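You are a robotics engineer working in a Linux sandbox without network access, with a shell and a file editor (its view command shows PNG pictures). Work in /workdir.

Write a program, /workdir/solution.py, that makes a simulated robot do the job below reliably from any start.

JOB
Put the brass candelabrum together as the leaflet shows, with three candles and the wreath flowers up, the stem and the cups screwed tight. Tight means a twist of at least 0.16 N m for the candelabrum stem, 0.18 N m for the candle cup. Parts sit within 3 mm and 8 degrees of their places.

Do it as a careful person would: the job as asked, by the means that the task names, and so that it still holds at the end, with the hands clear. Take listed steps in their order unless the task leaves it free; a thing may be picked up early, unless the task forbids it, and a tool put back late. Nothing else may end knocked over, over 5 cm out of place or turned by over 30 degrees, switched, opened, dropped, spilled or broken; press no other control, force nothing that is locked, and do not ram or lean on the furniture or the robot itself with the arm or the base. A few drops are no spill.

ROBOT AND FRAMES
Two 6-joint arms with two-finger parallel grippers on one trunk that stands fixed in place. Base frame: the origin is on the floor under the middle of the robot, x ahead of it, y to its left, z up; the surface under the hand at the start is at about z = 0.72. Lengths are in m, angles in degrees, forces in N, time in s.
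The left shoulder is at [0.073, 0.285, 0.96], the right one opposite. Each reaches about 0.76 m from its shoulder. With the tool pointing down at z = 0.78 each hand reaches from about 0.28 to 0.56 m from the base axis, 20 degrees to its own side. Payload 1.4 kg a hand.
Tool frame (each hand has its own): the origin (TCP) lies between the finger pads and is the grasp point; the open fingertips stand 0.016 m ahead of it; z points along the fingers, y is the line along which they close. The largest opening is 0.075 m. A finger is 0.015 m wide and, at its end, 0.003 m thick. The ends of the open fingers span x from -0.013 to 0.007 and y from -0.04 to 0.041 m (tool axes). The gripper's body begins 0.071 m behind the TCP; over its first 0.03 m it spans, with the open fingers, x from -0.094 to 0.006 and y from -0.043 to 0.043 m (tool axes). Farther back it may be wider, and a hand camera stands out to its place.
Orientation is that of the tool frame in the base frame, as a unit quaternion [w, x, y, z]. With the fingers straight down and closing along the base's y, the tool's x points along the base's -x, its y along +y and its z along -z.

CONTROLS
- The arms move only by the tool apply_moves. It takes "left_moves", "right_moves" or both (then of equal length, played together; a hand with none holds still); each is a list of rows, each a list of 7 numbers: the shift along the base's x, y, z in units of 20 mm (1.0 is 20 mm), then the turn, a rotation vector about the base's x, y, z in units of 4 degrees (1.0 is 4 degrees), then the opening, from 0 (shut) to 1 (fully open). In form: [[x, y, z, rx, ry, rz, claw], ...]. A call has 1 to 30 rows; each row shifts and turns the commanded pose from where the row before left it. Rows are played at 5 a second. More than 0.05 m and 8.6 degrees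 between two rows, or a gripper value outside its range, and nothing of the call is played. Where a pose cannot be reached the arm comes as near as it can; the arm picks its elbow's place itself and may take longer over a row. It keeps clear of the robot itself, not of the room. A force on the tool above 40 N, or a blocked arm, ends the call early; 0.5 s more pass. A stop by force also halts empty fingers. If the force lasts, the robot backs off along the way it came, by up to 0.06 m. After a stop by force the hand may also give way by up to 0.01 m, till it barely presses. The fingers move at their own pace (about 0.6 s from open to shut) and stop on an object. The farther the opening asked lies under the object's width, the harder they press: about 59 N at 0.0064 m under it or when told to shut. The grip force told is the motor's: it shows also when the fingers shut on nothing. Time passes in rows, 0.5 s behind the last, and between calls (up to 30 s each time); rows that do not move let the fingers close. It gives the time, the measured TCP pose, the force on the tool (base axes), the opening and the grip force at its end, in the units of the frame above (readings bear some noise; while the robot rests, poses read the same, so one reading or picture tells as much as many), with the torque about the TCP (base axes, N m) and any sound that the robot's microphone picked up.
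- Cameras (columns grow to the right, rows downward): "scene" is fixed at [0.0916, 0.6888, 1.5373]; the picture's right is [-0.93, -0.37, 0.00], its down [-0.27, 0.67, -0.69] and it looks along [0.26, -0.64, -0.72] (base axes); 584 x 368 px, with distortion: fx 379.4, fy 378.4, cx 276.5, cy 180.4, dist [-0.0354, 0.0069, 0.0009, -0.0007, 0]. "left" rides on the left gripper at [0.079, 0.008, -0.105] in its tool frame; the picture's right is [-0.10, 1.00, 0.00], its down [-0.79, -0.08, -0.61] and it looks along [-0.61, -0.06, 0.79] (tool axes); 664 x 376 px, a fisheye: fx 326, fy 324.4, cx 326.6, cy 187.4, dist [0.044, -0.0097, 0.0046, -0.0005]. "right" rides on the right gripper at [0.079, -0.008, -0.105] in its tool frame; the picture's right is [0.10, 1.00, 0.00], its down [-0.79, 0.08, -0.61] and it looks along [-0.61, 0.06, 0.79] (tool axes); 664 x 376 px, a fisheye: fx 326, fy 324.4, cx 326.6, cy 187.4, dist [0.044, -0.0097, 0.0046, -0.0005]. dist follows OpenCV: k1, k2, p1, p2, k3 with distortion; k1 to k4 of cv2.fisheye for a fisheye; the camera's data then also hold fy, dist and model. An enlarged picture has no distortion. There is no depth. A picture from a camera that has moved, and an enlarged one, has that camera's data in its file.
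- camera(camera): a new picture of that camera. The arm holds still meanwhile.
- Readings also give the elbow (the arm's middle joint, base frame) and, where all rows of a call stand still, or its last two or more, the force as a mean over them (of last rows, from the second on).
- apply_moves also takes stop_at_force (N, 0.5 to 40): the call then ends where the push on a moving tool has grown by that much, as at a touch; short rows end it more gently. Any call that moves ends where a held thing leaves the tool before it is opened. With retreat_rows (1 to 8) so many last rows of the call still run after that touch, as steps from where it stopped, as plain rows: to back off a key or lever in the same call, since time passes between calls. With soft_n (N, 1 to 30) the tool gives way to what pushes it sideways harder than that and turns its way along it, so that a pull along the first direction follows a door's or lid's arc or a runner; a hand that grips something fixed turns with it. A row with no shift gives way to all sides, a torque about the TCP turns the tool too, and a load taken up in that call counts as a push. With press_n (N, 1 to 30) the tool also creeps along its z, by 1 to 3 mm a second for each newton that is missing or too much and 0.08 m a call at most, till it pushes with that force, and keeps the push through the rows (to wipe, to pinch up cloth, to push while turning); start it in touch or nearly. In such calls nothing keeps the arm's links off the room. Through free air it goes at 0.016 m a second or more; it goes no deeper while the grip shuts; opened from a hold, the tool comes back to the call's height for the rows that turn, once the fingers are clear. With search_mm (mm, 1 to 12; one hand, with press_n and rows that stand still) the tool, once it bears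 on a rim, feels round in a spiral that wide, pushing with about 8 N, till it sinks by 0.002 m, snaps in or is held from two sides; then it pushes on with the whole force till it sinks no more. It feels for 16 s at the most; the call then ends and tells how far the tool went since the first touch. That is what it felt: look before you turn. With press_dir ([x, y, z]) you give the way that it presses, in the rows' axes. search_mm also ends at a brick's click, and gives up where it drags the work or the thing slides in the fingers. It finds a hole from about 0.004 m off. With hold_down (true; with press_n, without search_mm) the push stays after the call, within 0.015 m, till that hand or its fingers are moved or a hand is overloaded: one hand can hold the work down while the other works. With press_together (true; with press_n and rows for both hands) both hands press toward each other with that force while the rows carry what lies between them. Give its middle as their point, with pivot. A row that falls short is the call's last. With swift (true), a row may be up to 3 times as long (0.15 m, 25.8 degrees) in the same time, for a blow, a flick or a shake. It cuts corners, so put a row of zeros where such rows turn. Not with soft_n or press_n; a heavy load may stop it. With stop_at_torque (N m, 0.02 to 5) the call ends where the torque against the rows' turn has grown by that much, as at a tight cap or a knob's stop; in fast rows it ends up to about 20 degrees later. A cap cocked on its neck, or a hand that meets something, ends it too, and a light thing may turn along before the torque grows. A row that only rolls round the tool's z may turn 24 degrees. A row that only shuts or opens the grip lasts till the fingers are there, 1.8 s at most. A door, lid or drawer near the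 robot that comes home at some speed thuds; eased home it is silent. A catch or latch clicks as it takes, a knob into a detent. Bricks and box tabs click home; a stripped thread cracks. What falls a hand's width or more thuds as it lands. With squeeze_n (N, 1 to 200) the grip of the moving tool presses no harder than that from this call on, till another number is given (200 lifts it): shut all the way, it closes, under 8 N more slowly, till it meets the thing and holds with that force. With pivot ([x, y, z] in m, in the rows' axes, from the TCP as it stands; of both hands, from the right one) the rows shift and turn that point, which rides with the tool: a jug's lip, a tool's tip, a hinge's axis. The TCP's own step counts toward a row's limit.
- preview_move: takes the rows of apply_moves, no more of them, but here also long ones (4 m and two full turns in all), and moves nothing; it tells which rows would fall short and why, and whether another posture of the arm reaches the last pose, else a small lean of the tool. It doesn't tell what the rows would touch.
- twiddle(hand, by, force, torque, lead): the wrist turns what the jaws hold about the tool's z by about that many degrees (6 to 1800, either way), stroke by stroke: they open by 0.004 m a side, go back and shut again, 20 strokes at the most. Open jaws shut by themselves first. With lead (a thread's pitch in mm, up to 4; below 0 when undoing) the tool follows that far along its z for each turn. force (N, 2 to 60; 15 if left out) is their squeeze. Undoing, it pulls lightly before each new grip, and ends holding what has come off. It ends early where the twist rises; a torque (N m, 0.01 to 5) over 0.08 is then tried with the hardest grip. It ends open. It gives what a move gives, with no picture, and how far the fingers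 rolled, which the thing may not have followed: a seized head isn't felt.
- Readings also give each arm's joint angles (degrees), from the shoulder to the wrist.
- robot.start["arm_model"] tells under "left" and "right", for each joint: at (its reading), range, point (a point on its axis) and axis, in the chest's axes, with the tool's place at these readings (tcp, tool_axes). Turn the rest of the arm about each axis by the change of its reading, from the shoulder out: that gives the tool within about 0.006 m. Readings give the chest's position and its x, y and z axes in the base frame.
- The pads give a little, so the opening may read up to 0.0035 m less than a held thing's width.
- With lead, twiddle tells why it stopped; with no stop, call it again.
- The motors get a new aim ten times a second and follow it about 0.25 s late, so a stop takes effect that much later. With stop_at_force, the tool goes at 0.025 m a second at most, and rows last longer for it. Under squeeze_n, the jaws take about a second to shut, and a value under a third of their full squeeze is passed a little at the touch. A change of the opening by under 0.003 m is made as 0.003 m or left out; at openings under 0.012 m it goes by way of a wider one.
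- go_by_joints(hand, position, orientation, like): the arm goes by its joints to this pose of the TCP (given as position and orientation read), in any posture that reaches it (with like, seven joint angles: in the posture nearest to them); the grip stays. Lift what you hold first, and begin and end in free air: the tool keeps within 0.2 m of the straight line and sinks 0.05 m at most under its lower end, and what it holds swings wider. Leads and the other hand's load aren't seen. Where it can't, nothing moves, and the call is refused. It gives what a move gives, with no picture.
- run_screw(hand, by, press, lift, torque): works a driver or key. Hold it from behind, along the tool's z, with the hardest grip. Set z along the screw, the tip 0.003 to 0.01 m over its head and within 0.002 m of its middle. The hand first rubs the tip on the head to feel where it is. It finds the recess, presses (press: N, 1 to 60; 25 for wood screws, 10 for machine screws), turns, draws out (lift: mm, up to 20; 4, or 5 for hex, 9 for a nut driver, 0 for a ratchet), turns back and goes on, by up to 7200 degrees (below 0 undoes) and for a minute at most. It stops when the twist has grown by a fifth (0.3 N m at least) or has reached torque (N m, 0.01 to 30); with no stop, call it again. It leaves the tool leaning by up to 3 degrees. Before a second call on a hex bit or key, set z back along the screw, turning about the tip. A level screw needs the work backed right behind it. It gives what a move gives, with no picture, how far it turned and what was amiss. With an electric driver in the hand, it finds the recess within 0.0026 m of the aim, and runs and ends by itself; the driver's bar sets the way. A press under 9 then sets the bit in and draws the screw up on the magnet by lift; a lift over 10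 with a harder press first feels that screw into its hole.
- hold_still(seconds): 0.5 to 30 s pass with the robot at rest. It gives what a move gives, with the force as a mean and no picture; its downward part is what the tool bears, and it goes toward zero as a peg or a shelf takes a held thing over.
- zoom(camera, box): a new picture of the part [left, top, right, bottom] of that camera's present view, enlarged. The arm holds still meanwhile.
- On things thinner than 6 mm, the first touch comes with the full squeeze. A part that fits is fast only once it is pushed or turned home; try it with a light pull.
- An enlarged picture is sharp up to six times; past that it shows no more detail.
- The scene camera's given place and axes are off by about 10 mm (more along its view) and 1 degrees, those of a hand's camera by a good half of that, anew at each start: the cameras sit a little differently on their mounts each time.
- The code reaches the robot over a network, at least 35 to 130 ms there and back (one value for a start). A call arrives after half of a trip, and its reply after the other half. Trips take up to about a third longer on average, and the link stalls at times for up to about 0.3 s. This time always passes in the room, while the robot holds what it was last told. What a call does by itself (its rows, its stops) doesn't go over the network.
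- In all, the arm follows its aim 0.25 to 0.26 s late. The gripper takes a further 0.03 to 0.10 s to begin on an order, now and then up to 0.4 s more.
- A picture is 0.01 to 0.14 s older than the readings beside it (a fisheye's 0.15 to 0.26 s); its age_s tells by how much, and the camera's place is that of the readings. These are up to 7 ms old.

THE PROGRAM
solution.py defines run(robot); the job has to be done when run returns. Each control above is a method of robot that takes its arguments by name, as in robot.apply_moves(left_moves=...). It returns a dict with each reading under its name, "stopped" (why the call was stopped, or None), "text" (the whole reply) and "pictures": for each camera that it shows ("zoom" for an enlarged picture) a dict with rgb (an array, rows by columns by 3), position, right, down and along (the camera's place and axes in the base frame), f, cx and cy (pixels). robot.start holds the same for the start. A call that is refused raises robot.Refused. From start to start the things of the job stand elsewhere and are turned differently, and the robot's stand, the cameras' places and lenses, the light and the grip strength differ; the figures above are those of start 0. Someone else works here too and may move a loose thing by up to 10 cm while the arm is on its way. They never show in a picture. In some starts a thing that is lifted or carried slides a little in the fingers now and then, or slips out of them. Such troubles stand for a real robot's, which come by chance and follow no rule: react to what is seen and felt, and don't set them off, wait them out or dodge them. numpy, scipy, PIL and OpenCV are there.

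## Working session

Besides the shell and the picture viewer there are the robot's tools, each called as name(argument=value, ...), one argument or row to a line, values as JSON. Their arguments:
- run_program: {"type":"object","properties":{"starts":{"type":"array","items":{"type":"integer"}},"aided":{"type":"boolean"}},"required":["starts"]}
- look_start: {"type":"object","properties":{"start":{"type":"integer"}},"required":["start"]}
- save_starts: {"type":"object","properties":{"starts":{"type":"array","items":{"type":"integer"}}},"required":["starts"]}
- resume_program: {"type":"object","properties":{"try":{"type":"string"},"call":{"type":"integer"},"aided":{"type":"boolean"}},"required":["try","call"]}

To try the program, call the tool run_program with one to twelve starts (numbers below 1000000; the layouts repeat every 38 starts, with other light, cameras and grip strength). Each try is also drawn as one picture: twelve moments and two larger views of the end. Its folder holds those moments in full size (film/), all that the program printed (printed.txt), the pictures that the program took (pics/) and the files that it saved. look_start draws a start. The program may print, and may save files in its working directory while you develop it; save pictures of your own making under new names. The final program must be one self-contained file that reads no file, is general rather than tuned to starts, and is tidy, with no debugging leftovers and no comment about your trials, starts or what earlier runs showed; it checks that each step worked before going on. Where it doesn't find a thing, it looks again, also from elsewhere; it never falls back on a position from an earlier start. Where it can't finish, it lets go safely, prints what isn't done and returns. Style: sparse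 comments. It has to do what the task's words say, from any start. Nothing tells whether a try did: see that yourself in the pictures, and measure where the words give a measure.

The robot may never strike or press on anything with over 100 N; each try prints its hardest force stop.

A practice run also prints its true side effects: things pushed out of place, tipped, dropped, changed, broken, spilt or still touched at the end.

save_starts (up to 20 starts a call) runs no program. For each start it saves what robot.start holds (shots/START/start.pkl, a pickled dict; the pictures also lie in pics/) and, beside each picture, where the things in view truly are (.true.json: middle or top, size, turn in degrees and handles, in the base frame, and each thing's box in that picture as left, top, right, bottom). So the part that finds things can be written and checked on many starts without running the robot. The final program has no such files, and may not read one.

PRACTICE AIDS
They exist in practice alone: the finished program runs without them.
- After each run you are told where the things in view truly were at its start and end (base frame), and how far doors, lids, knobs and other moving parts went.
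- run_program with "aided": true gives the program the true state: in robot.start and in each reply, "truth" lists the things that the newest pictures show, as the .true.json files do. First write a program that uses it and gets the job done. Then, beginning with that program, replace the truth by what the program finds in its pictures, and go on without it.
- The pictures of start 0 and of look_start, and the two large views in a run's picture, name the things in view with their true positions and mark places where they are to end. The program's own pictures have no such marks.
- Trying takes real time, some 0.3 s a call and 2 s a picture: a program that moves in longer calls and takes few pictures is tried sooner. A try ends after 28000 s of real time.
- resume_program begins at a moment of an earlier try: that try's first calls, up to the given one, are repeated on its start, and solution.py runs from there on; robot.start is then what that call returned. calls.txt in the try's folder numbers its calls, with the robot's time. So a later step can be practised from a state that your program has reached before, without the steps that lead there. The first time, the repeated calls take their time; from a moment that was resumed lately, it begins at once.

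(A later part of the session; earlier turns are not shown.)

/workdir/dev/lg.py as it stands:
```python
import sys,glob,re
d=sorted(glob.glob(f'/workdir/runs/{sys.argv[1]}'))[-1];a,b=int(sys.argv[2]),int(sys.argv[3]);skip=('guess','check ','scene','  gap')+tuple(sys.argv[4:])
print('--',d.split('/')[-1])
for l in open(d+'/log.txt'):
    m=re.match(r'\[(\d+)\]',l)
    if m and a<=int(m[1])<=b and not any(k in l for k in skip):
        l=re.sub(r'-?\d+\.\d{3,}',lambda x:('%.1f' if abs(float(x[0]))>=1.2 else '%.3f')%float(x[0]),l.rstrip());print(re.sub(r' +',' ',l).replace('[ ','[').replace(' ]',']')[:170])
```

```bash
cd /workdir && cat src/a_arm.py
```

```text
"""Assembles the brass candelabrum: stem, wreath, cross arm, drip pans, cups, candles."""
import collections
import contextlib
import itertools

import cv2
import numpy as np
from scipy import linalg, ndimage, optimize, sparse
from scipy.spatial import ConvexHull
from scipy.spatial.transform import Rotation

TABLE = 0.72
X, Y, Z = np.eye(3)
MM = 0.001
DEG = np.pi / 180


class Trouble(Exception):
    """A step did not work."""


class Lost(Trouble):
    """A part is not where it was thought to be."""


def log(*words):
    print(*words)


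def keep(views, tag):
    pass


def unit(v):
    v = np.asarray(v, float)
    return v / (np.linalg.norm(v, axis=-1, keepdims=True) + 1e-12)


def norm(v):
    return np.linalg.norm(v, axis=-1)


def skew(v):
    m = np.zeros(np.shape(v) + (3,))
    m[..., 2, 1], m[..., 0, 2], m[..., 1, 0] = np.moveaxis(v, -1, 0)
    return m - np.swapaxes(m, -1, -2)


def turn(v):
    v = np.asarray(v, float)
    a = norm(v)[..., None, None] + 1e-12
    k = skew(v) / a
    return np.eye(3) + np.sin(a) * k + (1 - np.cos(a)) * (k @ k)


def turn_of(m):
    return Rotation.from_matrix(m).as_rotvec()


def angle(a, b):
    return np.arccos(np.clip((unit(a) * unit(b)).sum(-1), -1, 1))


def swing(a, b):
    """The shortest turn that takes direction a to b."""
    return turn(unit(np.cross(a, b)) * angle(a, b)[..., None])


def wrap(a):
    return (a + np.pi) % (2 * np.pi) - np.pi


def heading(a):
    return np.stack([np.cos(a), np.sin(a), 0 * a], -1)


def downward(yaw, pitch=0.0, roll=0.0):
    """Fingers down with the camera facing along yaw; pitch leans the fingertips that way."""
    yaw, pitch, roll = (np.asarray(a, float)[..., None] for a in (yaw, pitch, roll))
    return turn(Z * yaw) @ turn(-Y * pitch) @ turn(X * roll) @ np.diag([-1.0, 1.0, -1.0])


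# ---------------------------------------------------------------- arms

LOW = np.array([-100, -70, 28, -87, 10, -117]) * DEG
HIGH = np.array([100, 110, 165, 87, 170, 117]) * DEG
LINK_MASS = np.array([1.4, 1.0, 0.45, 0.4, 0.7])
FLEX = np.array([0.0, 0.057, 0.0, 0.34, 0.47, 0.0]) * DEG
PLAY = np.array([0.14, 0.035, 0.03, 0.02, 0.05, 0.035]) * DEG
DROOP = np.array([0.0, 0.0, 0.0, 0.12, 0.055, 0.03]) * DEG
STIFFNESS = np.array([80, 80, 80, 10, 10, 10])
SAG = np.array([0.0, 0.015, 0.015, 0.0, 0.2, 0.0]) * DEG
LAG = np.array([0.25, 0.05, 0.0, 0.27, 0.36, 0.36]) * DEG
LAG_PER_LOAD = np.array([0.0, 0.094, 0.094, 0.12, 0.35, 0.0]) * DEG
SCATTER = 0.2 * DEG
OPENING = 0.075
MASSES = {"foot": (0.85, 0.006), "stem": (0.275, 0.04), "wreath": (0.02, 0.01), "cross": (0.25, -0.01), "pan": (0.04, 0.003),
          "cup": (0.07, 0.014), "candle": (0.04, 0.05)}
MOUNTS = {"left": ([0.07945, 0.00727, -0.10703], [-0.49623, -0.54761, 1.60189]),
          "right": ([0.0799, -0.00825, -0.10427], [-0.53334, -0.48399, 1.41573])}


class Chain:
    """Kinematics of one arm; all methods take stacks of postures."""

    def __init__(self, side):
        s = self.side = side
        self.points = np.array([[0.06, 0.3 * s, 0.96], [0.08, 0.3 * s, 0.96], [0.08, 0.3 * s, 1.224],
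                                [0.02, 0.3 * s, 1.469], [-0.0195, 0.3 * s, 1.543], [0.02, 0.2647 * s, 1.543]])
        self.axes = np.array([-s * Z, Y, Y, Y, -s * X, Y])
        self.tcp = np.array([0.064, 0.1337 * s, 1.543])
        self.tool = np.array([X, s * Z, -s * Y]).T

    def frames(self, q):
        q = np.asarray(q, float)
        steps = turn(self.axes * q[..., None])
        rot, at = np.eye(3), np.broadcast_to(self.points[0], q.shape[:-1] + (3,))
        points, axes = [], []
        for i, link in enumerate(np.diff(np.vstack([self.points, self.tcp]), axis=0)):
            rot = rot @ steps[..., i, :, :]
            points.append(at)
            axes.append(rot @ self.axes[i])
            at = at + rot @ link
        return at, rot @ self.tool, np.stack(points, -2), np.stack(axes, -2)

    def pose(self, q):
        return self.frames(q)[:2]

    def jacobian(self, q, point=None):
        p, _, points, axes = self.frames(q)
        p = p if point is None else point
        return np.swapaxes(np.concatenate([np.cross(axes, p[..., None, :] - points), axes], -1), -1, -2)

    def solve(self, p, rot):
        """Joint angles for tool poses, and how far they stay from the joints' limits (below 0: out of reach)."""
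        s = self.side
        wrist = p - rot @ [0.044, 0, 0.1663] - self.points[0]
        bearing = np.arctan2(wrist[..., 1], wrist[..., 0])
        m = turn(-Z * bearing[..., None]) @ rot @ self.tool.T
        pitch = np.arctan2(-s * m[..., 0, 1], -s * m[..., 2, 1])
        r = np.hypot(wrist[..., 0], wrist[..., 1]) - 0.02 - 0.074 * np.sin(pitch)
        z = wrist[..., 2] - 0.074 * np.cos(pitch)
        upper, fore, crook = 0.264, np.hypot(0.06, 0.245), np.arctan2(0.06, 0.245)
        elbow = np.arccos(np.clip((r * r + z * z - upper ** 2 - fore ** 2) / (2 * upper * fore), -1, 1))
        shoulder = np.arctan2(r, z) - np.arctan2(fore * np.sin(elbow), upper + fore * np.cos(elbow))
        q = np.stack([-s * bearing, shoulder, elbow + crook, wrap(pitch - shoulder - elbow - crook),
                      np.arccos(np.clip(m[..., 1, 1], -1, 1)), np.arctan2(-s * m[..., 1, 0], s * m[..., 1, 2])], -1)
        return q, np.minimum(q - LOW, HIGH - q).min(-1)

    def torque(self, q, point, force):
        """The joint torques from a force at a point given in the tool's frame."""
        p, rot, points, axes = self.frames(q)
        return (axes * np.cross((p + rot @ point)[..., None, :] - points, force)).sum(-1)

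    def weight(self, q):
        """The joint torques from the arm's own weight."""
        p, rot, points, axes = self.frames(q)
        centres = [(points[..., k, :] + points[..., k + 1, :]) / 2 for k in (1, 2, 3)] + [points[..., 5, :], p + rot @ [-0.03, 0, -0.09]]
        return sum((axes * np.cross(centre[..., None, :] - points, -9.81 * mass * Z)).sum(-1) * (np.arange(6) < k + 2)
                   for k, (centre, mass) in enumerate(zip(centres, LINK_MASS)))


def bend(torque):
    """How far the links give beyond the motors."""
    return FLEX * torque + DROOP * np.tanh(torque / 0.05)


class Arm:
    """One arm. Poses are true ones: the readings corrected by the calibration."""

    def __init__(self, robot, hand):
        self.robot, self.hand = robot, hand
        self.side = 1 if hand == "left" else -1
        self.chain = Chain(self.side)
        self.zero = np.zeros(6)
        self.eye, self.eye_rot = np.array(MOUNTS[hand][0]), turn(MOUNTS[hand][1])
        self.lens = robot.start["pictures"].get(hand) or robot.camera(camera=hand)["pictures"][hand]
        self.other = None
        self.part = self.hold = self.origin = None
        self.push = np.zeros(3)
        self.opening = OPENING
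        self.play = np.zeros(6)
        self.motor = None
        self.read(robot.start)
        self.resync()

    def read(self, reply):
        def get(name):
            return np.array(reply[f"{self.hand}_{name}"], float)

        q = np.delete(get("joint angles"), 2) * DEG
        p, rot = self.chain.pose(q)
        told = Rotation.from_quat(np.roll(get("orientation"), -1)).as_matrix()
        weight = np.array([1e4] * 3 + [1.7e3] * 3)
        rows = np.vstack([self.chain.jacobian(q) * weight[:, None], 2e3 * np.eye(6)])
        miss = np.r_[get("position") - p, turn_of(told @ rot.T)] * weight
        q = q + np.linalg.lstsq(rows, np.r_[miss, np.zeros(6)], rcond=None)[0]
        if self.motor is not None:
            self.play = np.clip(self.play - (q - self.motor), -PLAY, PLAY)
        self.motor = q
        self.slack = bend(self.chain.weight(q) + self.burden(q)) + self.play
        self.gap, self.force, self.torque = float(get("finger_gap")), get("contact_force"), get("torque")
        self.grip_force = float(get("grasp_force"))
        self.reply = reply
        if self.part:
            self.part.place(self.hold, *self.pose)

    def burden(self, q):
        """The joint torques from the held part's weight and from what the hand pushes on."""
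        if self.hold is None:
            return self.chain.torque(q, np.zeros(3), -self.push)
        mass, height = MASSES[self.hold.kind]
        return self.chain.torque(q, self.hold.at(height), -9.81 * mass * Z) + self.chain.torque(q, self.hold.p, -self.push)

    @property
    def q(self):
        return self.motor + self.zero + self.slack

    @property
    def pose(self):
        return self.chain.pose(self.q)

    @property
    def p(self):
        return self.pose[0]

    @property
    def rot(self):
        return self.pose[1]

    def rows(self, aims):
        p, rot = self.chain.pose(np.vstack([self.aim, aims]))
        steps = np.c_[np.diff(p, axis=0) / 0.02, turn_of(rot[1:] @ np.swapaxes(rot[:-1], 1, 2)) / (4 * DEG)]
        return [[*step, self.opening / OPENING] for step in steps.tolist()]

    def send(self, rows, **options):
        reply = self.robot.apply_moves(**{f"{self.hand}_moves": rows}, **options)
        self.read(reply)
        part = self.part
        if part and ("left the tool" in str(reply["stopped"]) or self.gap < GRIPS[part.kind].width * 0.45):
            self.part = self.hold = None
            self.resync()
            raise Lost(f"the {part.kind} slipped out")
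        return reply["stopped"]

    def resync(self):
        self.aim, self.doubt = self.motor.copy(), np.full(6, SCATTER ** 2)

    def follow(self, path, rest=0, free=True, push=(0, 0, 0), **options):
        """Plays true postures, leading each joint by what its friction, its load and a push at the end take.

        After a move in free air the belief about the commanded posture is corrected by where the joints landed.
        """
        path = np.atleast_2d(path)
        before, self.push = self.burden(path), np.array(push, float)
        burden = before + (self.burden(path) - before) * np.linspace(0, 1, len(path) + 1)[1:, None]
        torque = self.chain.weight(path) + burden
        goals = path - self.zero - bend(torque)
        gives, lags = burden / STIFFNESS + SAG * (torque - burden), LAG + LAG_PER_LOAD * np.abs(torque)
        aims, at, play, way = [], self.motor, self.play, np.zeros(6)
        for goal, give, lag in zip(goals, gives, lags):
            step = goal - (at + play)
            moves = np.abs(step) > np.where(step * way > 0, 0, 0.1 * DEG)
            way = np.where(moves, np.sign(step), way)
            play = np.where(moves, -way * PLAY, play)
            at = np.where(moves, goal - play, at)
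            aims.append(at - give + way * lag)
        moved = np.abs(at - self.motor) > 2 * SCATTER
        aims = self.spread(aims + aims[-1:] * rest)
        for i in range(0, len(aims), 30):
            stopped = self.send(self.rows(aims[i:i + 30]), **options)
            self.aim, self.doubt = aims[i:i + 30][-1], self.doubt + (0.07 * DEG) ** 2
            if stopped:
                self.resync()
                return stopped
        if free:
            miss = self.motor - at
            self.doubt = np.maximum(self.doubt, miss ** 2 / 2 - 2 * SCATTER ** 2)
            gain = (moved | (np.abs(miss) > 2 * SCATTER)) * self.doubt / (self.doubt + SCATTER ** 2)
            self.aim, self.doubt = self.aim + gain * miss, self.doubt * (1 - gain)
        return None

    def spread(self, aims):
        """Splits steps that are too long for one row."""
        out, last = [], self.aim
        for aim in aims:
            (p0, p1), (r0, r1) = self.chain.pose(np.array([last, aim]))
            n = int(max(norm(p1 - p0) / 0.042, norm(turn_of(r1 @ r0.T)) / (7.5 * DEG))) + 1
            out += list(np.linspace(last, aim, n + 1)[1:])
            last = aim
        return np.array(out)

    def solve(self, p, rot):
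        q, room = self.chain.solve(p, rot)
        return q, np.minimum(room, np.minimum(q - self.zero - LOW, HIGH + self.zero - q).min(-1))

    def line(self, p, rot, step=0.02, start=None):
        """Postures along a straight line to a pose, or None if the arm can't follow it."""
        p0, r0 = self.chain.pose(self.q if start is None else start)
        spin = turn_of(rot @ r0.T)
        n = int(max(norm(p - p0) / step, norm(spin) / (step * 4))) + 1
        t = np.arange(1, n + 1)[:, None] / n
        path, room = self.solve(p0 + t * (p - p0), turn(t * spin) @ r0)
        return path if room.min() > -DEG else None

    def move(self, p, rot=None, step=0.02, **options):
        path = self.line(np.asarray(p, float), self.rot if rot is None else rot, step)
        if path is None:
            raise Trouble(f"the {self.hand} hand cannot reach {np.round(p, 3)}")
        return self.follow(path, **options)

    def sweep(self, q, start=None, pace=1.0):
        """Postures along a straight line in joint space, easing in and out."""
        q0 = self.q if start is None else start
        p, rot = self.chain.pose(np.linspace(q0, q, 9))
        far = norm(np.diff(p, axis=0)).sum() / 0.035
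        wide = norm(turn_of(rot[1:] @ np.swapaxes(rot[:-1], 1, 2))).sum() / (7 * DEG)
        n = int(max(far, wide) * 1.25 / pace) + 2
        t = np.arange(1, n + 1) / n
        return q0 + np.outer(t - 0.4 * np.sin(2 * np.pi * t) / (2 * np.pi), q - q0)

    def grip(self, opening, force=None):
        self.opening = float(np.clip(opening, 0, OPENING))
        options = {} if force is None else {"squeeze_n": force}
        return self.send([[0] * 6 + [self.opening / OPENING]] * 2, **options)

    def wait(self, rows=2):
        return self.send([[0] * 6 + [self.opening / OPENING]] * rows)

    def camera(self):
        p, rot = self.pose
        return p + rot @ self.eye, rot @ self.eye_rot

    def look(self):
        return View(self.robot.camera(camera=self.hand)["pictures"][self.hand], self)

    def zoom(self, point, radius):
        """An enlarged picture of what lies within the radius of a point."""
        lens = View(self.lens, self)
        half = np.clip(radius / norm(point - lens.p) * lens.f[0], 56, lens.size[1] / 2 - 2)
        u, v = np.clip(lens.project(point), half, lens.size - half)
        box = [int(round(k)) for k in (u - half, v - half, u + half, v + half)]
        return View(self.robot.zoom(camera=self.hand, box=box)["pictures"]["zoom"], self)
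```

```bash
cd /workdir && cat src/c_parts.py
```

```text
# ---------------------------------------------------------------- shapes

def ring(centre, axis, radius, n):
    a = np.arange(n) * 2 * np.pi / n
    return np.asarray(centre, float) + radius * heading(a) @ swing(Z, axis).T


def lathe(profile, at=(0, 0, 0), n=48):
    """Convex pieces of a turned shape; the profile lists (radius, height) in mm."""
    rings = [ring(at + z * Z, Z, r, n) * MM for r, z in profile]
    return [np.vstack(pair) for pair in zip(rings, rings[1:])]


def tube(path, radius):
    path = np.array(path, float)
    return [np.vstack([ring(end, b - a, radius, 16) for end in (a, b)]) * MM for a, b in zip(path, path[1:])]


def torus(radius, wide, high, n=20):
    section = heading(np.arange(12) * np.pi / 6) @ [wide * X, high * Z, Y] + [radius, 0, high]
    cuts = [section @ turn(Z * k * 2 * np.pi / n).T * MM for k in range(n + 1)]
    return [np.vstack(pair) for pair in zip(cuts, cuts[1:])]


def block(*spans):
    return np.array(list(itertools.product(*spans)), float) * MM


SPAN = 88 * MM
BRANCH = [(12, 11), (22.9, 10.8), (28.6, 8.3), (32.1, 3.2), (39.6, -25), (43.3, -31.1), (50.8, -35), (79, -37.4), (85.4, -34.9),
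          (88, -28.8), (88, -18)]
SHAPES = {
    "foot": lathe([(61.5, 0), (62, 1), (62, 3), (59, 4.5), (34, 7), (32, 11), (18, 17.5), (12, 22), (13, 24)], n=96)
    + lathe([(3.8, 24), (3.8, 34.5), (3.1, 36)]),
    "stem": lathe([(13, 0), (13, 5), (8, 12), (9, 19), (14.5, 27.5), (14.5, 43), (7.5, 60), (7.5, 66), (13, 70), (13, 73)])
    + lathe([(3.7, 73), (3.7, 102.5), (3, 104)]),
    "cup": lathe([(10, 0), (10, 8), (13.5, 13), (13.5, 32), (15, 36)]),
    "pan": lathe([(11, 0), (20.4, 2.7), (24.1, 4.6), (26.8, 10.5)]),
    "candle": lathe([(11, 0), (11, 100), (9.6, 108), (2, 115)]),
    "wreath": torus(47, 12, 10.5),
    "cross": lathe([(11, 0), (13, 2.5), (13, 17), (11, 20)]) + [
        piece for s in (1, -1) for piece in tube([(s * x, 0, z) for x, z in BRANCH], 4.5)
        + lathe([(4.7, -18.5), (11, -10), (11, -4)], s * SPAN / MM * X)
        + lathe([(3.8, -4), (3.8, 5.5), (3, 7)], s * SPAN / MM * X)],
}


class Part:
    """A part; p is the middle of its underside and the third column of rot its axis."""

    def __init__(self, kind, p, rot=np.eye(3), shape=None):
        self.kind, self.p, self.rot, self.shape = kind, np.array(p, float), rot, shape or SHAPES[kind]

    @property
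    def axis(self):
        return self.rot[:, 2]

    @property
    def height(self):
        return self.shape[-1][:, 2].max() if self.kind != "cross" else 0.02

    def at(self, height):
        return self.p + self.axis * height

    def pieces(self):
        return [self.p + piece @ self.rot.T for piece in self.shape]

    @property
    def middle(self):
        return self.at(self.height / 2)

    def copy(self):
        return Part(self.kind, self.p, self.rot, self.shape)

    def within(self, p, rot):
        """The part as seen from a frame."""
        return Part(self.kind, (self.p - p) @ rot, rot.T @ self.rot)

    def place(self, local, p, rot):
        self.p, self.rot = p + rot @ local.p, rot @ local.rot


def finger_pieces(gap):
    """Convex pieces of both fingers in the tool's frame."""
    levels = [(14, -4, 3), (-15, -25, 7), (-38, -47, 16), (-52, -95, 22), (-70, -95, 26)]
    rims = [block((back, 8.5), (0, thick), (z,)) for z, back, thick in levels]
    return [(np.vstack(pair) + Y * gap / 2) * [1, s, 1] for s in (1, -1) for pair in zip(rims, rims[1:])]


PALM = [block((-97, 8.5), (-46, 46), (-102, -70)), block((-100, -12), (-32, 32), (-200, -102)),
        block((-12, 80), (-16, 16), (-136, -121))]
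CAMERA_BODY = np.array([[x, y, z] for x, z in [(69, -122), (89, -100), (123, -130), (101, -150)] for y in (-24, 24)]) * MM


def hand_pieces(p, rot, gap, own=False):
    return [p + piece @ rot.T for piece in finger_pieces(gap) + (PALM[:1] if own else PALM + [CAMERA_BODY])]


def blocked(eye, points, hulls, margin):
    """Which points are hidden from the eye behind convex hulls grown by the margin."""
    out = np.zeros(len(points), bool)
    for planes in hulls:
        here = planes[:, :3] @ eye + planes[:, 3] - margin
        slope = (points - eye) @ planes[:, :3].T
        t = -here / np.where(np.abs(slope) < 1e-12, 1e-12, slope)
        out |= np.maximum(np.where(slope < 0, t, 0).max(1), 0) < np.minimum(np.where(slope >= 0, t, 1).min(1), 1)
    return out


# ---------------------------------------------------------------- fitting outlines

def balanced(view):
    """The picture with the tablecloth's colour cast taken out."""
    if not hasattr(view, "_balanced"):
        image = cv2.GaussianBlur(view.rgb.astype(np.float32), (0, 0), 0.7)
        small = image[::4, ::4].reshape(-1, 3)
        pale = small[(small[:, 2] > 0.62 * small[:, 0]) & (small[:, 2] > 0.5 * np.percentile(small[:, 2], 97))]
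        white = np.median(pale / (pale[:, 1:2] + 1), axis=0) if len(pale) > 300 else np.array([1.06, 1, 0.92])
        view._balanced = image / (white / white[1]).astype(np.float32)
    return view._balanced


def yellowness(colour):
    return (colour[..., 1] - colour[..., 2]) / (colour[..., 1] + 25)


def leafy(colour):
    return (colour[..., 1] > 1.1 * colour[..., 0]) & (yellowness(colour) > 0.15)


def paint(mask, pixels, value=1):
    hull = cv2.convexHull(np.clip(pixels, -9000, 9000).astype(np.float32))
    cv2.fillConvexPoly(mask, np.round(hull * 16).astype(np.int32), value, cv2.LINE_8, 4)


def outline(view, pieces, others=(), pitch=4.0):
    """Points on the outline of convex pieces: their places, pixels, outward normals and pieces."""
    mask = np.zeros(view.size[::-1], np.uint8)
    every = [*pieces, *others]
    first = np.cumsum([0] + [len(piece) for piece in every])
    corners = np.vstack(every)
    flat = view.project(corners)
    shown = np.minimum.reduceat((corners - view.p) @ view.rot[:, 2], first[:-1]) > 0.03
    shown &= ((np.maximum.reduceat(flat, first[:-1]) > 0) & (np.minimum.reduceat(flat, first[:-1]) < view.size)).all(1)
    found = [np.zeros((0, 6))]
    for i in np.flatnonzero(shown):
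        pixels = flat[first[i]:first[i + 1]]
        paint(mask, pixels)
        if i < len(pieces):
            order = cv2.convexHull(pixels.astype(np.float32), returnPoints=False).ravel()
            order = np.r_[order, order[0]]
            edges, rim = np.diff(pixels[order], axis=0), every[i][order]
            run = np.r_[0, np.cumsum(norm(edges))]
            at = np.arange(pitch / 2, run[-1], pitch)
            k = np.searchsorted(run, at, "right") - 1
            points = rim[k] + ((at - run[k]) / norm(edges[k]))[:, None] * (rim[k + 1] - rim[k])
            found.append(np.c_[points, unit(edges[k, ::-1] * [1, -1]), np.full(len(k), i)])
    found = np.vstack(found)
    pixels, normals = view.project(found[:, :3]), found[:, 3:5]
    free = view.inside(pixels, 5)
    for out in (1.2, 2.5, 4):
        u = np.clip(np.round(pixels + out * normals).astype(int), 0, view.size - 1)
        free &= mask[u[:, 1], u[:, 0]] == 0
    return found[free, :3], pixels[free], normals[free], found[free, 5].astype(int)


def find_edges(view, pixels, normals, reach):
    """How far along each normal the part's edge lies, and how clear it is."""
    steps = np.arange(-reach - 4, reach + 5)
    colour = sample(balanced(view), pixels[:, None] + steps[:, None] * normals[:, None])
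    own = np.clip((yellowness(colour) - 0.04) / 0.4, 0, 1)
    w = 3 if view.k is None else 2
    box = ndimage.uniform_filter1d(own, 3, axis=1)
    inner, outer = np.roll(box, w, 1), np.roll(box, -w, 1)
    slope = norm(np.gradient(colour, axis=1)) / (colour.max(-1) + 60)
    score = (inner - outer + np.minimum(slope * 2.5, 0.6) * (1 - outer))[:, 4:-4]
    rows = np.arange(len(pixels))
    k = (score * (1 - 0.4 * (steps[4:-4] / reach) ** 2)).argmax(1)
    near = k[:, None] + 4 + np.arange(-2, 3)
    peak = norm(np.gradient(colour, axis=1))[rows[:, None], near] ** 3 + 1e-6
    return (steps[near] * peak).sum(1) / peak.sum(1), np.clip((score[rows, k] - 0.15) / 0.45, 0, 1)


def spread_of(shift, rise, lean, spin):
    return np.diag(np.square([shift, shift, rise, lean, lean, spin]))


def leeway(shifts):
    """The covariance of the poses of views that may each be off by some distance."""
    return np.diag(np.outer(shifts, [1, 1, 1, 3, 3, 3]).ravel() ** 2)


Match = collections.namedtuple("Match", "shares covariance surprise")


def fit(parts, views, spreads, others=(), search=0.006, rounds=9, loose=None, start=0.0):
    """Moves the parts until their outlines match the views.

    The spreads are the covariances of the parts' shifts and turns along the base's axes, loose that of the views;
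    the pose that suits a view best is left in its "fitted". Returns the share of each outline that matched,
    the covariance that the well matched views leave, and how unlikely the whole move is.
    """
    n, m = len(parts), len(views)
    loose = leeway([5e-4] * m) if loose is None else loose
    prior = np.linalg.inv(linalg.block_diag(*spreads, loose))
    x = np.r_[np.zeros(6 * n) + start, np.zeros(6 * m)]
    homes = [(k.p, k.rot) for k in (*parts, *views)]
    pivots = [part.middle for part in parts] + [v.p for v in views]
    owners = np.repeat(np.arange(n), [len(part.shape) for part in parts])
    fixed = [piece for other in others for piece in other.pieces()]

    def move():
        for k, thing in enumerate((*parts, *views)):
            spin = turn(x[6 * k + 3:6 * k + 6])
            thing.p, thing.rot = pivots[k] + x[6 * k:6 * k + 3] + spin @ (homes[k][0] - pivots[k]), spin @ homes[k][1]

    for it in range(rounds):
        move()
        rows, matched, total, known = [np.zeros((0, len(x) + 4))], np.zeros(n), np.zeros(n), prior.copy()
        pieces = [piece for part in parts for piece in part.pieces()]
        for j, v in enumerate(views):
            *rim, source = outline(v, pieces, fixed, 4.0 if v.k is None else 2.5)
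            owner = np.where(blocked(v.p, rim[0], v.hands, 0.0012) | (norm(rim[0] - v.p) > 0.6), n, owners[source])
            for i in np.flatnonzero(np.bincount(owner, minlength=n)[:n] >= 6):
                points, pixels, normals = (a[owner == i] for a in rim)
                pull = np.stack([((v.project(points + 1e-4 * e) - pixels) * normals).sum(1) / 1e-4 for e in np.eye(3)], 1)
                per_metre = np.median(norm(pull))
                reach, noise = int(np.clip(search * 0.62 ** it * per_metre, 3, 60)), 0.5 + per_metre * 1e-4
                shift, clear = find_edges(v, pixels, normals, reach)
                jac = np.zeros((len(points), len(x)))
                for k, sign in ((i, 1), (n + j, -1)):
                    jac[:, 6 * k:6 * k + 6] = sign * np.c_[pull, np.cross(points - pivots[k] - x[6 * k:6 * k + 3], pull)]
                rows.append(np.c_[jac, shift, clear, np.full((len(points), 2), [noise, reach])])
                good = (np.abs(shift) < 1.6 * noise) & (clear > 0.15)
                matched[i], total[i] = matched[i] + good.sum(), total[i] + len(good)
                if it == rounds - 1 and good.mean() > 0.45:
                    known += jac[good].T @ jac[good] / (noise * 6) ** 2
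        rows = np.vstack(rows)
        jac, (shift, clear, noise, reach) = rows[:, :-4], rows[:, -4:].T
        step = np.zeros(len(x))
        for scale in (0.6, 0.3, 0.15):
            weight = clear / (1 + ((shift - jac @ step) / np.maximum(noise, scale * reach)) ** 2) / (noise * 2.5) ** 2
            step = np.linalg.solve(jac.T * weight @ jac + prior, jac.T @ (weight * shift) - prior @ x)
        x += step
    move()
    for v, (p, rot) in zip(views, homes[n:]):
        v.fitted, v.p, v.rot = (v.p, v.rot), p, rot
    return Match(matched / np.maximum(total, 25), np.linalg.inv(known), np.sqrt(x @ prior @ x))


def seek(parts, views, spreads, others=(), loose=None, needed=(0,)):
    """Like fit, but starts anew from farther off while one of the needed parts matches poorly."""
    rng, spread = np.random.default_rng(0), linalg.block_diag(*spreads)
    best = None
    for attempt in range(10):
        trials = [part.copy() for part in parts]
        start = 2 * rng.multivariate_normal(np.zeros(len(spread)), spread) * (attempt > 1)
        match = fit(trials, views, spreads, others, 0.01 if attempt else 0.005, loose=loose, start=start)
        merit = match.shares[list(needed)].sum() - 0.012 * match.surprise
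        if best is None or merit > best[0] + 0.04:
            best = merit, match, trials, [v.fitted for v in views]
        if best[1].shares[list(needed)].min() > 0.6:
            break
    for v, pose in zip(views, best[3]):
        v.fitted = pose
    for part, found in zip(parts, best[2]):
        part.p, part.rot = found.p, found.rot
    return best[1]


FLOWERS = ring(Z * 0.0205, Z, 0.0515, 10)


def flowers_in(view, wreath):
    """The bright patches that stand alone on the wreath, as points at the flowers' height."""
    steps = np.arange(-0.072, 0.072, 0.0005)
    plane = wreath.at(FLOWERS[0, 2]) + np.stack(np.meshgrid(steps, steps), -1) @ wreath.rot[:, :2].T
    pixels = view.project(plane)
    red, green, _ = np.moveaxis(sample(balanced(view), pixels), -1, 0)
    bright = (red > 0.97 * green) & (green > 0.38 * np.percentile(balanced(view)[::8, ::8, 1], 80)) | ~view.inside(pixels, 2)
    labels, count = ndimage.label(ndimage.binary_opening(ndimage.binary_closing(bright, iterations=2, border_value=1), iterations=2))
    patches = [plane[labels == k] for k in range(1, count + 1)]
    found = np.reshape([p.mean(0) for p in patches if 160 < len(p) < 700 and norm(p - p.mean(0)).max() < 0.01], (-1, 3))
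    return found[np.abs(norm(found - wreath.at(FLOWERS[0, 2])) - 0.0515) < 0.011]


def fit_flowers(wreath, views, spread):
    """Moves the wreath until its flowers match the views; returns how many did."""
    found = [flowers_in(v, wreath) for v in views]
    eyes, found = np.repeat([v.p for v in views], [len(f) for f in found], 0), np.vstack(found)
    if len(found) < 3:
        return 0
    local = (found - wreath.p) @ wreath.rot
    rot = wreath.rot @ turn(Z * np.angle(np.exp(10j * np.arctan2(local[:, 1], local[:, 0])).sum()) / 10)
    flowers = FLOWERS[norm(wreath.p + FLOWERS @ rot.T - found[:, None]).argmin(1)] @ rot.T

    def misses(x):
        return np.cross(wreath.p + x[:3] + flowers @ turn(x[3:]).T - eyes, unit(found - eyes)) / 0.0008

    x = optimize.least_squares(lambda x: np.r_[misses(x).ravel(), x / np.r_[np.sqrt(np.diag(spread)[:5]), 1]], np.zeros(6), loss="soft_l1", x_scale=1e-3).x
    matched = (norm(misses(x)) < 3).sum()
    if matched >= 3:
        wreath.p, wreath.rot = wreath.p + x[:3], turn(x[3:]) @ rot
    return matched
```

```bash
cd /workdir && python3 dev/lg.py 060_start0 775 830 | cut -c1-260 | head -70
```

```text
-- 060_start0
[776] measure candle 4 [0.98 0.87 0.92] 5.3 sd [0.3 0.2 0.6] hold [-0.1 0. -0.1] [0. 0. -0.] base [0. 0. -0.2] [0. -0.1 -0.1]
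[776] sits candle [-0.138 -0.026 -0.187] 0.7
[776] == done ('candle', 0)
[776] watch right [0.86 0.47 -0.19] 1.15
[779] measure candle 2 [0.98 0.97 0.9] 3.6 sd [0.3 0.3 3.] hold [-0.1 0.4 -0.1] [-0.2 -0.2 0.3] base [-0.1 1.3 -1.5] [0.2 0.4 0.1]
[780] watch left [-0.17 -0.72 -0.67] 1.61
[783] measure candle 2 [0.99 0.94 0.86] 3.6 sd [0.5 0.5 3.] hold [-0.2 0. 0.3] [-0. 0.1 -0.] base [0.1 1.5 -1.5] [0.1 0.1 0.1]
[783] watch left [0.75 -0.6 -0.29] 1.78
[785] measure candle 3 [0.99 0.91 0.87] 3.3 sd [0.3 0.3 3.] hold [0.1 -0. -0.1] [-0. 0. -0.] base [0.2 -0. -0.1] [0. -0.1 -0.1]
[785] watch left [-0.25 -0.94 -0.24] 1.8
[787] measure candle 4 [0.99 0.9 0.87] 3.8 sd [0.3 0.3 3.] hold [-0. 0. 0.] [0. -0. 0.] base [0.2 0. -0.1] [-0.2 0. 0.]
[787] !! setback ('candle', 1) the candle is not to be seen at its place
```

```bash
cd /workdir && cat src/d_plan.py
```

```text
# ---------------------------------------------------------------- keeping clear

Solid = collections.namedtuple("Solid", "centre rot half round")


def box(centre, half, rot=np.eye(3)):
    return Solid(np.array(centre, float), rot, np.array(half, float), False)


def drum(a, b, radius):
    return Solid((a + b) / 2, swing(Z, (b - a) * np.sign((b - a)[2] + 1e-9)), np.array([radius, radius, norm(b - a) / 2]), True)


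BULK = {
    "foot": [(62, 0, 6), (34, 6, 12), (28, 12, 15), (22, 15, 18), (16, 18, 24), (4, 24, 36)],
    "stem": [(14.5, 0, 50), (13, 50, 75), (4, 75, 104)],
    "cup": [(11, 0, 9), (15, 9, 36)],
    "pan": [(26.7, 0, 11)],
    "candle": [(11, 0, 113), (2, 113, 123)],
    "wreath": [(60, 0, 21)],
    "cross": [(13, 0, 20)],
}
FRAME = [box((0, 0, 0.84), (0.165, 0.432, 0.055)), drum(np.array([-0.04, 0, 0.89]), np.array([-0.04, 0, 1.7]), 0.05)]


def solids_of(part):
    solids = [drum(part.at(a * MM), part.at(b * MM), r * MM) for r, a, b in BULK[part.kind]]
    if part.kind == "wreath":
        solids = [drum(p, p + 0.021 * part.axis, 0.016) for p in ring(part.p, part.axis, 0.046, 14)]
    if part.kind == "cross":
        solids += [box(part.at(0.003), np.array([40, 7, 13]) * MM, part.rot), box(part.at(-0.026), np.array([93, 7, 16]) * MM, part.rot)]
        for end in (part.p + s * SPAN * part.rot[:, 0] for s in (1, -1)):
            solids += [drum(end + a * MM * part.axis, end + b * MM * part.axis, r * MM) for r, a, b in [(12, -19, -4), (4, -4, 8)]]
    return solids


def distance(points, solids, cap=0.03):
    """From each point to the nearest solid, up to the cap."""
    flat = points.reshape(-1, 3)
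    out = np.full(len(flat), cap)
    columns = np.ascontiguousarray(flat.T, np.float32)
    low, high = columns.min(1), columns.max(1)
    for s in solids:
        reach = np.abs(s.rot) @ s.half + cap
        if (s.centre - reach > high).any() or (s.centre + reach < low).any():
            continue
        near = np.flatnonzero(np.abs(columns[1] - np.float32(s.centre[1])) < reach[1])
        for k in (0, 2):
            near = near[np.abs(columns[k, near] - s.centre[k]) < reach[k]]
        d = np.abs((flat[near] - s.centre) @ s.rot)
        d = np.c_[np.hypot(d[:, 0], d[:, 1]), d[:, 2]] - s.half[1:] if s.round else d - s.half
        out[near] = np.minimum(out[near], norm(np.maximum(d, 0)) + np.minimum(d.max(1), 0))
    return out.reshape(points.shape[:-1])


def finger_skin():
    depth, back, thick = np.array([(-70, -95, 26), (-52, -95, 22), (-47, -66, 19), (-38, -47, 16), (-15, -25, 7), (0, -14, 5), (15, -4, 3)]).T
    points = []
    for z in (15, 7, -1, -10, -20, -30, -39, -47, -52, -68):
        x0 = np.interp(z, depth, back)
        xs = np.linspace(x0, 8, int((8 - x0) / (8 - z / 6)) + 2)
        points += [(x, y, z, 1 + (15 - z) / 20) for x in xs for y in (0, np.interp(z, depth, thick))]
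    return np.array(points) * MM


def palm_skin():
    points = [*CAMERA_BODY, *CAMERA_BODY[::2] * [1, 0, 1]]
    for piece in PALM:
        low, high = piece.min(0), piece.max(0)
        grid = np.array(list(itertools.product(*[np.linspace(a, b, int((b - a) / 0.03) + 2) for a, b in zip(low, high)])))
        points += list(grid[(np.isclose(grid, low) | np.isclose(grid, high)).any(1)])
    return np.c_[points, np.full(len(points), 0.006)]


FINGER_SKIN, PALM_SKIN = finger_skin(), palm_skin()


def hand_skin(gap, held=None):
    """Points on the hand, and on a part given in the tool's frame, each with the room it needs."""
    finger = FINGER_SKIN + [0, gap / 2, 0, 0]
    skin = [finger, finger * [1, -1, 1, 1], PALM_SKIN]
    if held is not None:
        points = np.vstack([np.linspace(*np.split(piece, 2), 9).reshape(-1, 3) for piece in held.pieces()])
        points = points[np.unique(np.round(points / 0.012), axis=0, return_index=True)[1]]
        skin.append(np.c_[points, np.zeros(len(points))])
    return np.vstack(skin)


def links(arm, q):
    """Middle points along the arm's links, and their radii."""
    p, rot, points, axes = arm.chain.frames(q)
    wrist = p - rot @ [0.044, 0, 0.1663]
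    fore = points[..., 3, :] - points[..., 2, :]
    knee = points[..., 2, :] + 0.2 * fore + 0.05 * unit(np.cross(fore, axes[..., 2, :]))
    return np.stack([points[..., 1, :], points[..., 2, :], knee, points[..., 3, :], wrist], -2), [0.05, 0.07, 0.085, 0.085]


def arm_solids(arm, q=None, grown=0.008):
    q = arm.q if q is None else q
    p, rot = arm.chain.pose(q)
    joints, radii = links(arm, q)
    solids = [drum(a - r * 0.7 * unit(b - a), b + r * 0.7 * unit(b - a), r + grown) for a, b, r in zip(joints, joints[1:], radii)]
    for piece in finger_pieces(arm.gap) + PALM + [CAMERA_BODY]:
        solids.append(box(p + rot @ (piece.min(0) + piece.max(0)) / 2, np.ptp(piece, axis=0) / 2 + grown, rot))
    return solids


def clearance(arm, q, solids, skin, table=True):
    """How much room each posture leaves between the arm and the solids; the fingertips may ignore the table."""
    q = np.asarray(q)

    def spread(posture):
        p, rot = arm.chain.pose(posture)
        return p[..., None, :] + skin[:, :3] @ np.swapaxes(rot, -1, -2)

    points = spread(q)
    room = np.minimum(distance(points, solids), points[..., 2] - TABLE + (0 if table else skin[:, 3] < 0.0025))
    if points[..., 0].min() < 0.22:
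        room = np.minimum(room, distance(spread(q - arm.zero), FRAME))
    joints, _ = links(arm, q)
    beads = np.concatenate([np.linspace(joints[..., k, :], joints[..., k + 1, :], n, axis=-2) for k, n in [(1, 2), (2, 7), (3, 3)]], -2)
    return np.minimum((room - skin[:, 3]).min(-1), np.minimum(distance(beads, [*solids, *FRAME], 0.08), beads[..., 2] - TABLE).min(-1) - 0.05)


def strain(q, room):
    """How awkward postures are."""
    return 0.3 * norm((q - EASY) * [0.5, 0.5, 0.7, 0.5, 0.9, 0.6]) + np.clip(1 - room / (14 * DEG), 0, 2) ** 2


EASY = np.array([15, 25, 95, 55, 90, 0]) * DEG


def route(arm, goal, solids, skin, room=0.018):
    """Waypoints to a posture that keep clear of the solids, or None."""
    rng = np.random.default_rng(0)
    ends = np.array([arm.q, goal])
    least = np.minimum(clearance(arm, ends, solids, skin) - 0.002, room)
    p, rot = arm.chain.pose(ends)
    shifts = np.r_[[Z * h for h in (0.04, 0.09, 0.16, 0.24)], rng.normal([-0.04, 0, 0.1], 0.06, (16, 3))]
    lifted, reach = arm.solve(p[:, None] + shifts, np.broadcast_to(rot[:, None], (2, len(shifts), 3, 3)))
    between = ends[0] + rng.random((40, 1)) * (ends[1] - ends[0]) + rng.normal([0, -0.35, -0.1, 0, 0, 0], 0.3, (40, 6))
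    spare = np.vstack([lifted[reach > 2 * DEG], np.clip(between, LOW + 5 * DEG, HIGH - 5 * DEG), PARK])
    nodes = np.vstack([ends, spare[clearance(arm, spare, solids, skin) > room]])
    at = arm.chain.pose(nodes)[0]
    cost = norm(at[:, None] - at) + 0.1 * norm(nodes[:, None] - nodes) + 0.05
    checked = set()
    for _ in range(150):
        length, before = sparse.csgraph.dijkstra(np.where(np.isinf(cost), 0, cost), indices=0, return_predecessors=True)
        if np.isinf(length[1]):
            break
        chain = [1]
        while chain[-1]:
            chain.append(before[chain[-1]])
        for i, j in set(zip(chain, chain[1:])) - checked:
            path = np.linspace(nodes[i], nodes[j], int(cost[i, j] / 0.018) + 2)
            away = norm(arm.chain.pose(path)[0][:, None] - p)
            if (clearance(arm, path, solids, skin) < np.minimum((least + 0.25 * away).min(1), room)).any():
                cost[i, j] = cost[j, i] = np.inf
                break
            checked.add((i, j))
        else:
            return nodes[chain[-2::-1]]
    return route(arm, goal, solids, skin, room / 2) if room > 0.006 else None


def viewpoints(arm, target, solids, skin, elevations, rng, n=6000):
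    """Postures from which the hand's camera sees the target, with the directions it looks in."""
    bearing, elevation, away = rng.uniform(-np.pi, np.pi, n), rng.uniform(*elevations, n) * DEG, rng.uniform(0.17, 0.38, n)
    along = heading(bearing) * np.cos(elevation)[:, None] - Z * np.sin(elevation)[:, None]
    own = unit(np.c_[rng.uniform(-0.3, 0.3, n), rng.uniform(-0.38, -0.24, n), np.ones(n)])
    rot = turn(along * rng.uniform(-np.pi, np.pi, (n, 1))) @ swing(own, along) @ arm.eye_rot.T
    q, room = arm.solve(target - along * away[:, None] - rot @ arm.eye, rot)
    cost = strain(q, room) + 4 * away
    k = np.flatnonzero(room > 3 * DEG)
    if len(k):
        k = k[clearance(arm, q[k], solids, skin) > 0.016]
    return q[k], along[k], cost[k]


def in_sight(eyes, points, solids):
    """The share of the points that each eye sees past the solids."""
    toward = eyes[:, None] - points
    beads = points[:, None] + toward[:, :, None] * np.linspace(0.05, 0.9, 24)[:, None] ** 1.3
    return (distance(beads, solids, 0.004).min(-1) > 0.001).mean(1)


def rate(arm, p, rot, solids, skin, extra=0.0, rise=0.04, most=240):
    """The cost of each tool pose that is to be reached from above: infinite where it can't be."""
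    q, room = arm.solve(p + np.linspace(0, rise, int(rise / 0.045) + 2)[:, None, None] * Z, rot)
    room = room.min(0)
    first = np.where(room > 2 * DEG, strain(q[0], room) + extra, np.inf)
    order = np.argsort(first)[:np.isfinite(first).sum()]
    cost = np.full(len(p), np.inf)
    for start in range(0, len(order), most):
        k = order[start:start + most]
        k = k[clearance(arm, q[0, k], solids, skin) > -0.0045]
        if len(k):
            free = np.minimum(clearance(arm, q[0, k], solids, skin, table=False), clearance(arm, q[1:, k], solids, skin).min(0))
            cost[k] = np.where(free > -0.0045, first[k] + 0.7 * np.maximum(1 - free / 0.007, 0) ** 2 - 700 * np.minimum(free, 0), np.inf)
        if (cost < first[order[start]] + 1).sum() > most / 12:
            break
    return cost
```

```bash
cd /workdir && python3 dev/lg.py 060_start1 335 520 measure watch peck | cut -c1-230 | head -70
```

```text
-- 060_start1
[343] down [0.5 -0.1 -7.] [1.2 -0.4 0.7]
[348] sits pan [0.519 -0.285 0.027] 0.7
[348] == done ('pan', 0)
[348] plan cup 0 [np.float64(4.66), np.float64(0.72)] right (array([0.337, -0.044, 0.846]), array([0., 0., 1.]))
[352] poses [0.98] [(array([0.39, 0.92, -0.]), np.float64(0.736))]
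[352] refine cup 1 0.98 [0.292 2.0 1.3] [0.39 0.92 -0.]
[353] !! setback ('cup', 0) the hand met something on its way to the cup
[415] candelabrum 0.76 [-0.756 0.560 -1.116]
[415] plan cup 0 [np.float64(4.97), np.float64(0.95)] right (array([0.338 , -0.044, 0.844]), array([0., 0., 1.]))
[418] poses [0.97] [(array([0.4 , 0.92, -0.]), np.float64(0.736))]
[418] refine cup 1 0.97 [-0.032 1.134 1.175] [0.4 0.92 -0.]
[419] !! setback ('cup', 0) the hand met something on its way to the cup
[483] candelabrum 0.79 [-0.043 0.041 -0.607]
[483] plan cup 0 [np.float64(6.85), np.float64(1.19)] right (array([0.338, -0.044, 0.844]), array([0., 0., 1.]))
[486] poses [0.92] [(array([0.39, 0.92, 0.]), np.float64(0.735))]
[486] refine cup 1 0.92 [0.603 1.6 0.573] [0.39 0.92 0.]
[487] !! setback ('cup', 0) the hand met something on its way to the cup
```

```bash
cd /workdir && cat dev/pv.py | head -60; cat dev/t48.py; sed -n 351,357p runs/060_start1/calls.txt | cut -c1-400; python3 dev/t48.py 060_start1 350 358
```

```text
exec(open('/workdir/dev/lib.py').read())
import io
exec(open('/workdir/dev/jkit.py').read().split('def tell')[0])
def truths(r):
    out={}
    with open(rundir(r)+'/truth.pkl','rb') as f:
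        while True:
            try: n,t=pickle.load(f);out[n]=t
            except EOFError: return out
def rd(r): return f'/workdir/runs/{r}'
rundir=lambda r:glob.glob(f'/workdir/runs/{r}')[0] if 'start' in r else sorted(glob.glob(f'/workdir/runs/{r}*'))[-1]
def states(r,ns):
    out={}
    class U(pickle.Unpickler):
        def persistent_load(s,k): return {'robot':lambda:None,'none':lambda:None,'hidden':lambda:pickle.load(open(rundir(r)+'/hidden.pkl','rb')),'class':lambda:globals()[k[1]],'rgb':lambda:np.zeros(k[1],np.uint8),'shape':lambda:SHAPES[k[1]]}[k[0]]()
    with open(rundir(r)+'/states.pkl','rb') as f:
        while True:
            try: m,b=pickle.load(f)
            except EOFError: return out
            if ns is None or m in ns:
                job=Job.__new__(Job);job.__dict__.update(U(io.BytesIO(unz(b))).load());out[m]=job
def label(im,t): im=np.ascontiguousarray(im);cv2.putText(im,t,(5,28),0,im.shape[1]/700,(255,0,0),2);return im
def pic(r,n,j):
    import json
    C=[int(l.split()[0]) for l in open(rundir(r)+'/calls.txt') if l.split()[-1]=='zoom'];F=sorted(glob.glob(rundir(r)+'/pics/*_zoom.png'),key=lambda f:int(os.path.basename(f).split('_')[0]));assert len(C)==len(F),(len(C),len(F))
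    f=F[C.index(n)];z=json.load(open(f[:-4]+'.json'));z['rgb']=cv2.imread(f)[...,::-1].copy()
    a=min(j.arms,key=lambda a:norm(a.camera()[0]-z['position']));return View(z,a),a
if __name__=='__main__':
    ims=[]
    for a in sys.argv[2:]:
        r,ns=a.split(':');ns=[int(n) for n in ns.split(',')];V=views(r);S=states(r,ns)
        for n in ns:
            for v in [v for v in V if v.call==n]:
                j=S[n];parts=j.built()+[p for p in j.parts if p.kind==v.tag and norm((p.p-j.foot.p)[:2])<.13 and p.p[2]>TABLE+.003 and p not in j.mounted.values()]
                ims.append(label(overlay(v,parts) if sys.argv[1][-1]=='o' else v.rgb,f'{r[-2:]}:{n} {v.hand}'))
    c=int(sys.argv[1].rstrip('o'));show(ims,c,min(664,1800//c))
exec(open('/workdir/dev/pv.py').read().split("if __name__")[0])
r=sys.argv[1];S=states(r,range(int(sys.argv[2]),int(sys.argv[3])+1));last=None
import re
for n,j in S.items():
    a=max(j.arms,key=lambda a:a.reply['time']);t=a.reply['text']
    if a.reply['time']==last: continue
    last=a.reply['time'];snd=[l[:90] for l in t.splitlines() if re.search('sound|thud|click|heard|crack',l)]
    print(n,a.hand[0],np.round(a.p,3),'F',a.force,'clr',round(float(clearance(a,a.q,j.solids(a),hand_skin(a.gap)))*1e3,1),snd or '',(a.reply['stopped'] or '')[:40])
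351 731.6 s apply_moves
352 731.7 s zoom
353 733.4 s apply_moves
354 734.4 s apply_moves
355 735.4 s apply_moves
356 737.1 s apply_moves
357 743.6 s apply_moves
350 r [ 0.331 -0.053  0.904] F [ 1.5  1.6 -0.5] clr 24.0  
351 r [ 0.225 -0.214  0.776] F [-0.6  0.5  1.7] clr 5.2  
353 r [ 0.221 -0.218  0.745] F [-3.9 -3.5  7.4] clr 3.7  
354 l [0.253 0.39  1.001] F [3.  0.7 1.8] clr 24.0  
355 r [ 0.221 -0.218  0.745] F [-5.2 -3.3  7.2] clr 3.7  
356 r [ 0.227 -0.212  0.779] F [ 0.2  0.1 -2. ] clr 6.8  
357 r [ 0.253 -0.389  1.   ] F [ 0.2  0.9 -1.9] clr 24.0  
358 l [0.253 0.389 1.001] F [2.4 0.6 1.7] clr 24.0  
```

```bash
cd /workdir && python3 dev/lg.py 060_start1 520 575 measure watch peck | cut -c1-230 | head -20; cat dev/jkit.py
```

```text
-- 060_start1
[551] candelabrum 0.81 [0.050 0.102 0.596]
[551] plan cup 0 [np.float64(5.29), np.float64(1.11)] right (array([0.338, -0.044, 0.844]), array([0., 0., 1.]))
[554] poses [0.83] [(array([0.4 , 0.92, -0.]), np.float64(0.735))]
[554] refine cup 1 0.83 [0.327 1.6 0.334] [0.4 0.92 -0.]
[555] pick cup right [-4.7 -3.9 5.6] tilt 70.0 [0.022 0. 0.009]
[556] pick cup right [-3.4 -2.8 3.2] tilt 70.0 [0.022 0. 0.009]
[557] pick cup right [-3.5 -3.0 2.9] tilt 70.0 [0.022 0. 0.009]
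[566] sits pan [0.225 0.035 0.210] 1.1
import io,time,zlib
def unz(b): return zlib.decompress(b) if b[0]==0x78 else b
class Counted:
    """wraps the robot; snapshots the job before each call"""
    def __init__(s,robot,n=0):
        s.r,s.n,s.start,s.Refused,s.job=robot,n,robot.start,robot.Refused,None
        s.f=open('states.pkl','wb');s.t=open('truth.pkl','wb');s.wall=[];s.last=time.time()
    def snap(s):
        if s.job is None: return
        pickle.dump((s.n,zlib.compress(freeze(s.job),1)),s.f);s.f.flush()
    def note(s,k,r):
        if 'truth' in r and k in('camera','zoom'): pickle.dump((s.n,[{a:t[a] for a in('name','centre','yaw','tilt')} for t in r['truth'] if t['foot_top_z'][0]>.6 and t['centre'][0]<.75 and abs(t['centre'][1])<.62]),s.t);s.t.flush()
    def __getattr__(s,k):
        def f(**a):
            t0=time.time();s.snap();t=time.time();r=getattr(s.r,k)(**a);s.n+=1;s.wall.append((k,len(a.get('left_moves') or a.get('right_moves') or []),time.time()-t,t0-s.last,r.get('time')));s.last=time.time();s.note(k,r);return r
        return f
def freeze(job):
    class P(pickle.Pickler):
        def persistent_id(s,o):
            if isinstance(o,Counted) or type(o).__name__=='Robot': return ('robot',)
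            if isinstance(o,View): return ('none',)
            if o is job.hidden and o is not None:
                if not os.path.exists('hidden.pkl'): pickle.dump(o,open('hidden.pkl','wb'))
                return ('hidden',)
            if isinstance(o,type) and o.__name__ in globals() and globals()[o.__name__] is o: return ('class',o.__name__)
            if isinstance(o,np.ndarray) and o.ndim==3 and o.dtype==np.uint8: return ('rgb',o.shape)
            if isinstance(o,list):
                for k,v in SHAPES.items():
                    if o is v: return ('shape',k)
    b=io.BytesIO();P(b).dump(job.__dict__);return b.getvalue()
def thaw(run,n,robot,cls=None):
    import glob
    class U(pickle.Unpickler):
        def persistent_load(s,k): return {'robot':lambda:robot,'none':lambda:None,'hidden':lambda:pickle.load(open(f'/workdir/runs/{run}'+'/hidden.pkl','rb')),'class':lambda:globals()[k[1]],'rgb':lambda:np.zeros(k[1],np.uint8),'shape':lambda:SHAPES[k[1]]}[k[0]]()
    with open(f'/workdir/runs/{run}'+'/states.pkl','rb') as f:
        while True:
            try: m,b=pickle.load(f)
            except EOFError: assert n is None;break
            if m==n: break
    job=(cls or Job).__new__(cls or Job);job.__dict__.update(U(io.BytesIO(unz(b))).load())
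    if robot is not None: robot.job=job
    if not hasattr(job,'site'):
        job.site=Part('foot',job.foot.p)
        if job.cross: job.cross.rot=job.foot.rot
        job.stand(job.site.p,job.site.rot)
    return job
def tell(job,names):
    seen={}
    for c in('left','right'):
        for t in job.arms[0].robot.camera(camera=c).get('truth',[]):
            if any(n in t['name'] for n in names) and norm(np.array(t['centre'][:2])-job.foot.p[:2])<.12: seen[t['name'],tuple(t['centre'])]=t
    for t in seen.values(): log('   TRUE',t['name'],t['centre'],'yaw',t['yaw'],'tilt',t['tilt'],t['foot_top_z'])
def run(robot):
    import traceback
    global ROBOT
    ROBOT=Counted(robot,globals().get('CALL',0))
    try: main(ROBOT)
    except Exception: log(''.join(traceback.format_exc().splitlines(True)[-9:]))
    ROBOT.snap();W=ROBOT.wall;pickle.dump(W,open('wall.pkl','wb'));log('wall',{k:(sum(w[0]==k for w in W),round(sum(w[2] for w in W if w[0]==k))) for k in{w[0] for w in W}},'rows',sum(w[1] for w in W),'compute',round(sum(w[3] for w in W)))
_log=log
def log(*w): _log(f'[{ROBOT.n}]' if 'ROBOT' in globals() else '',*w)
```

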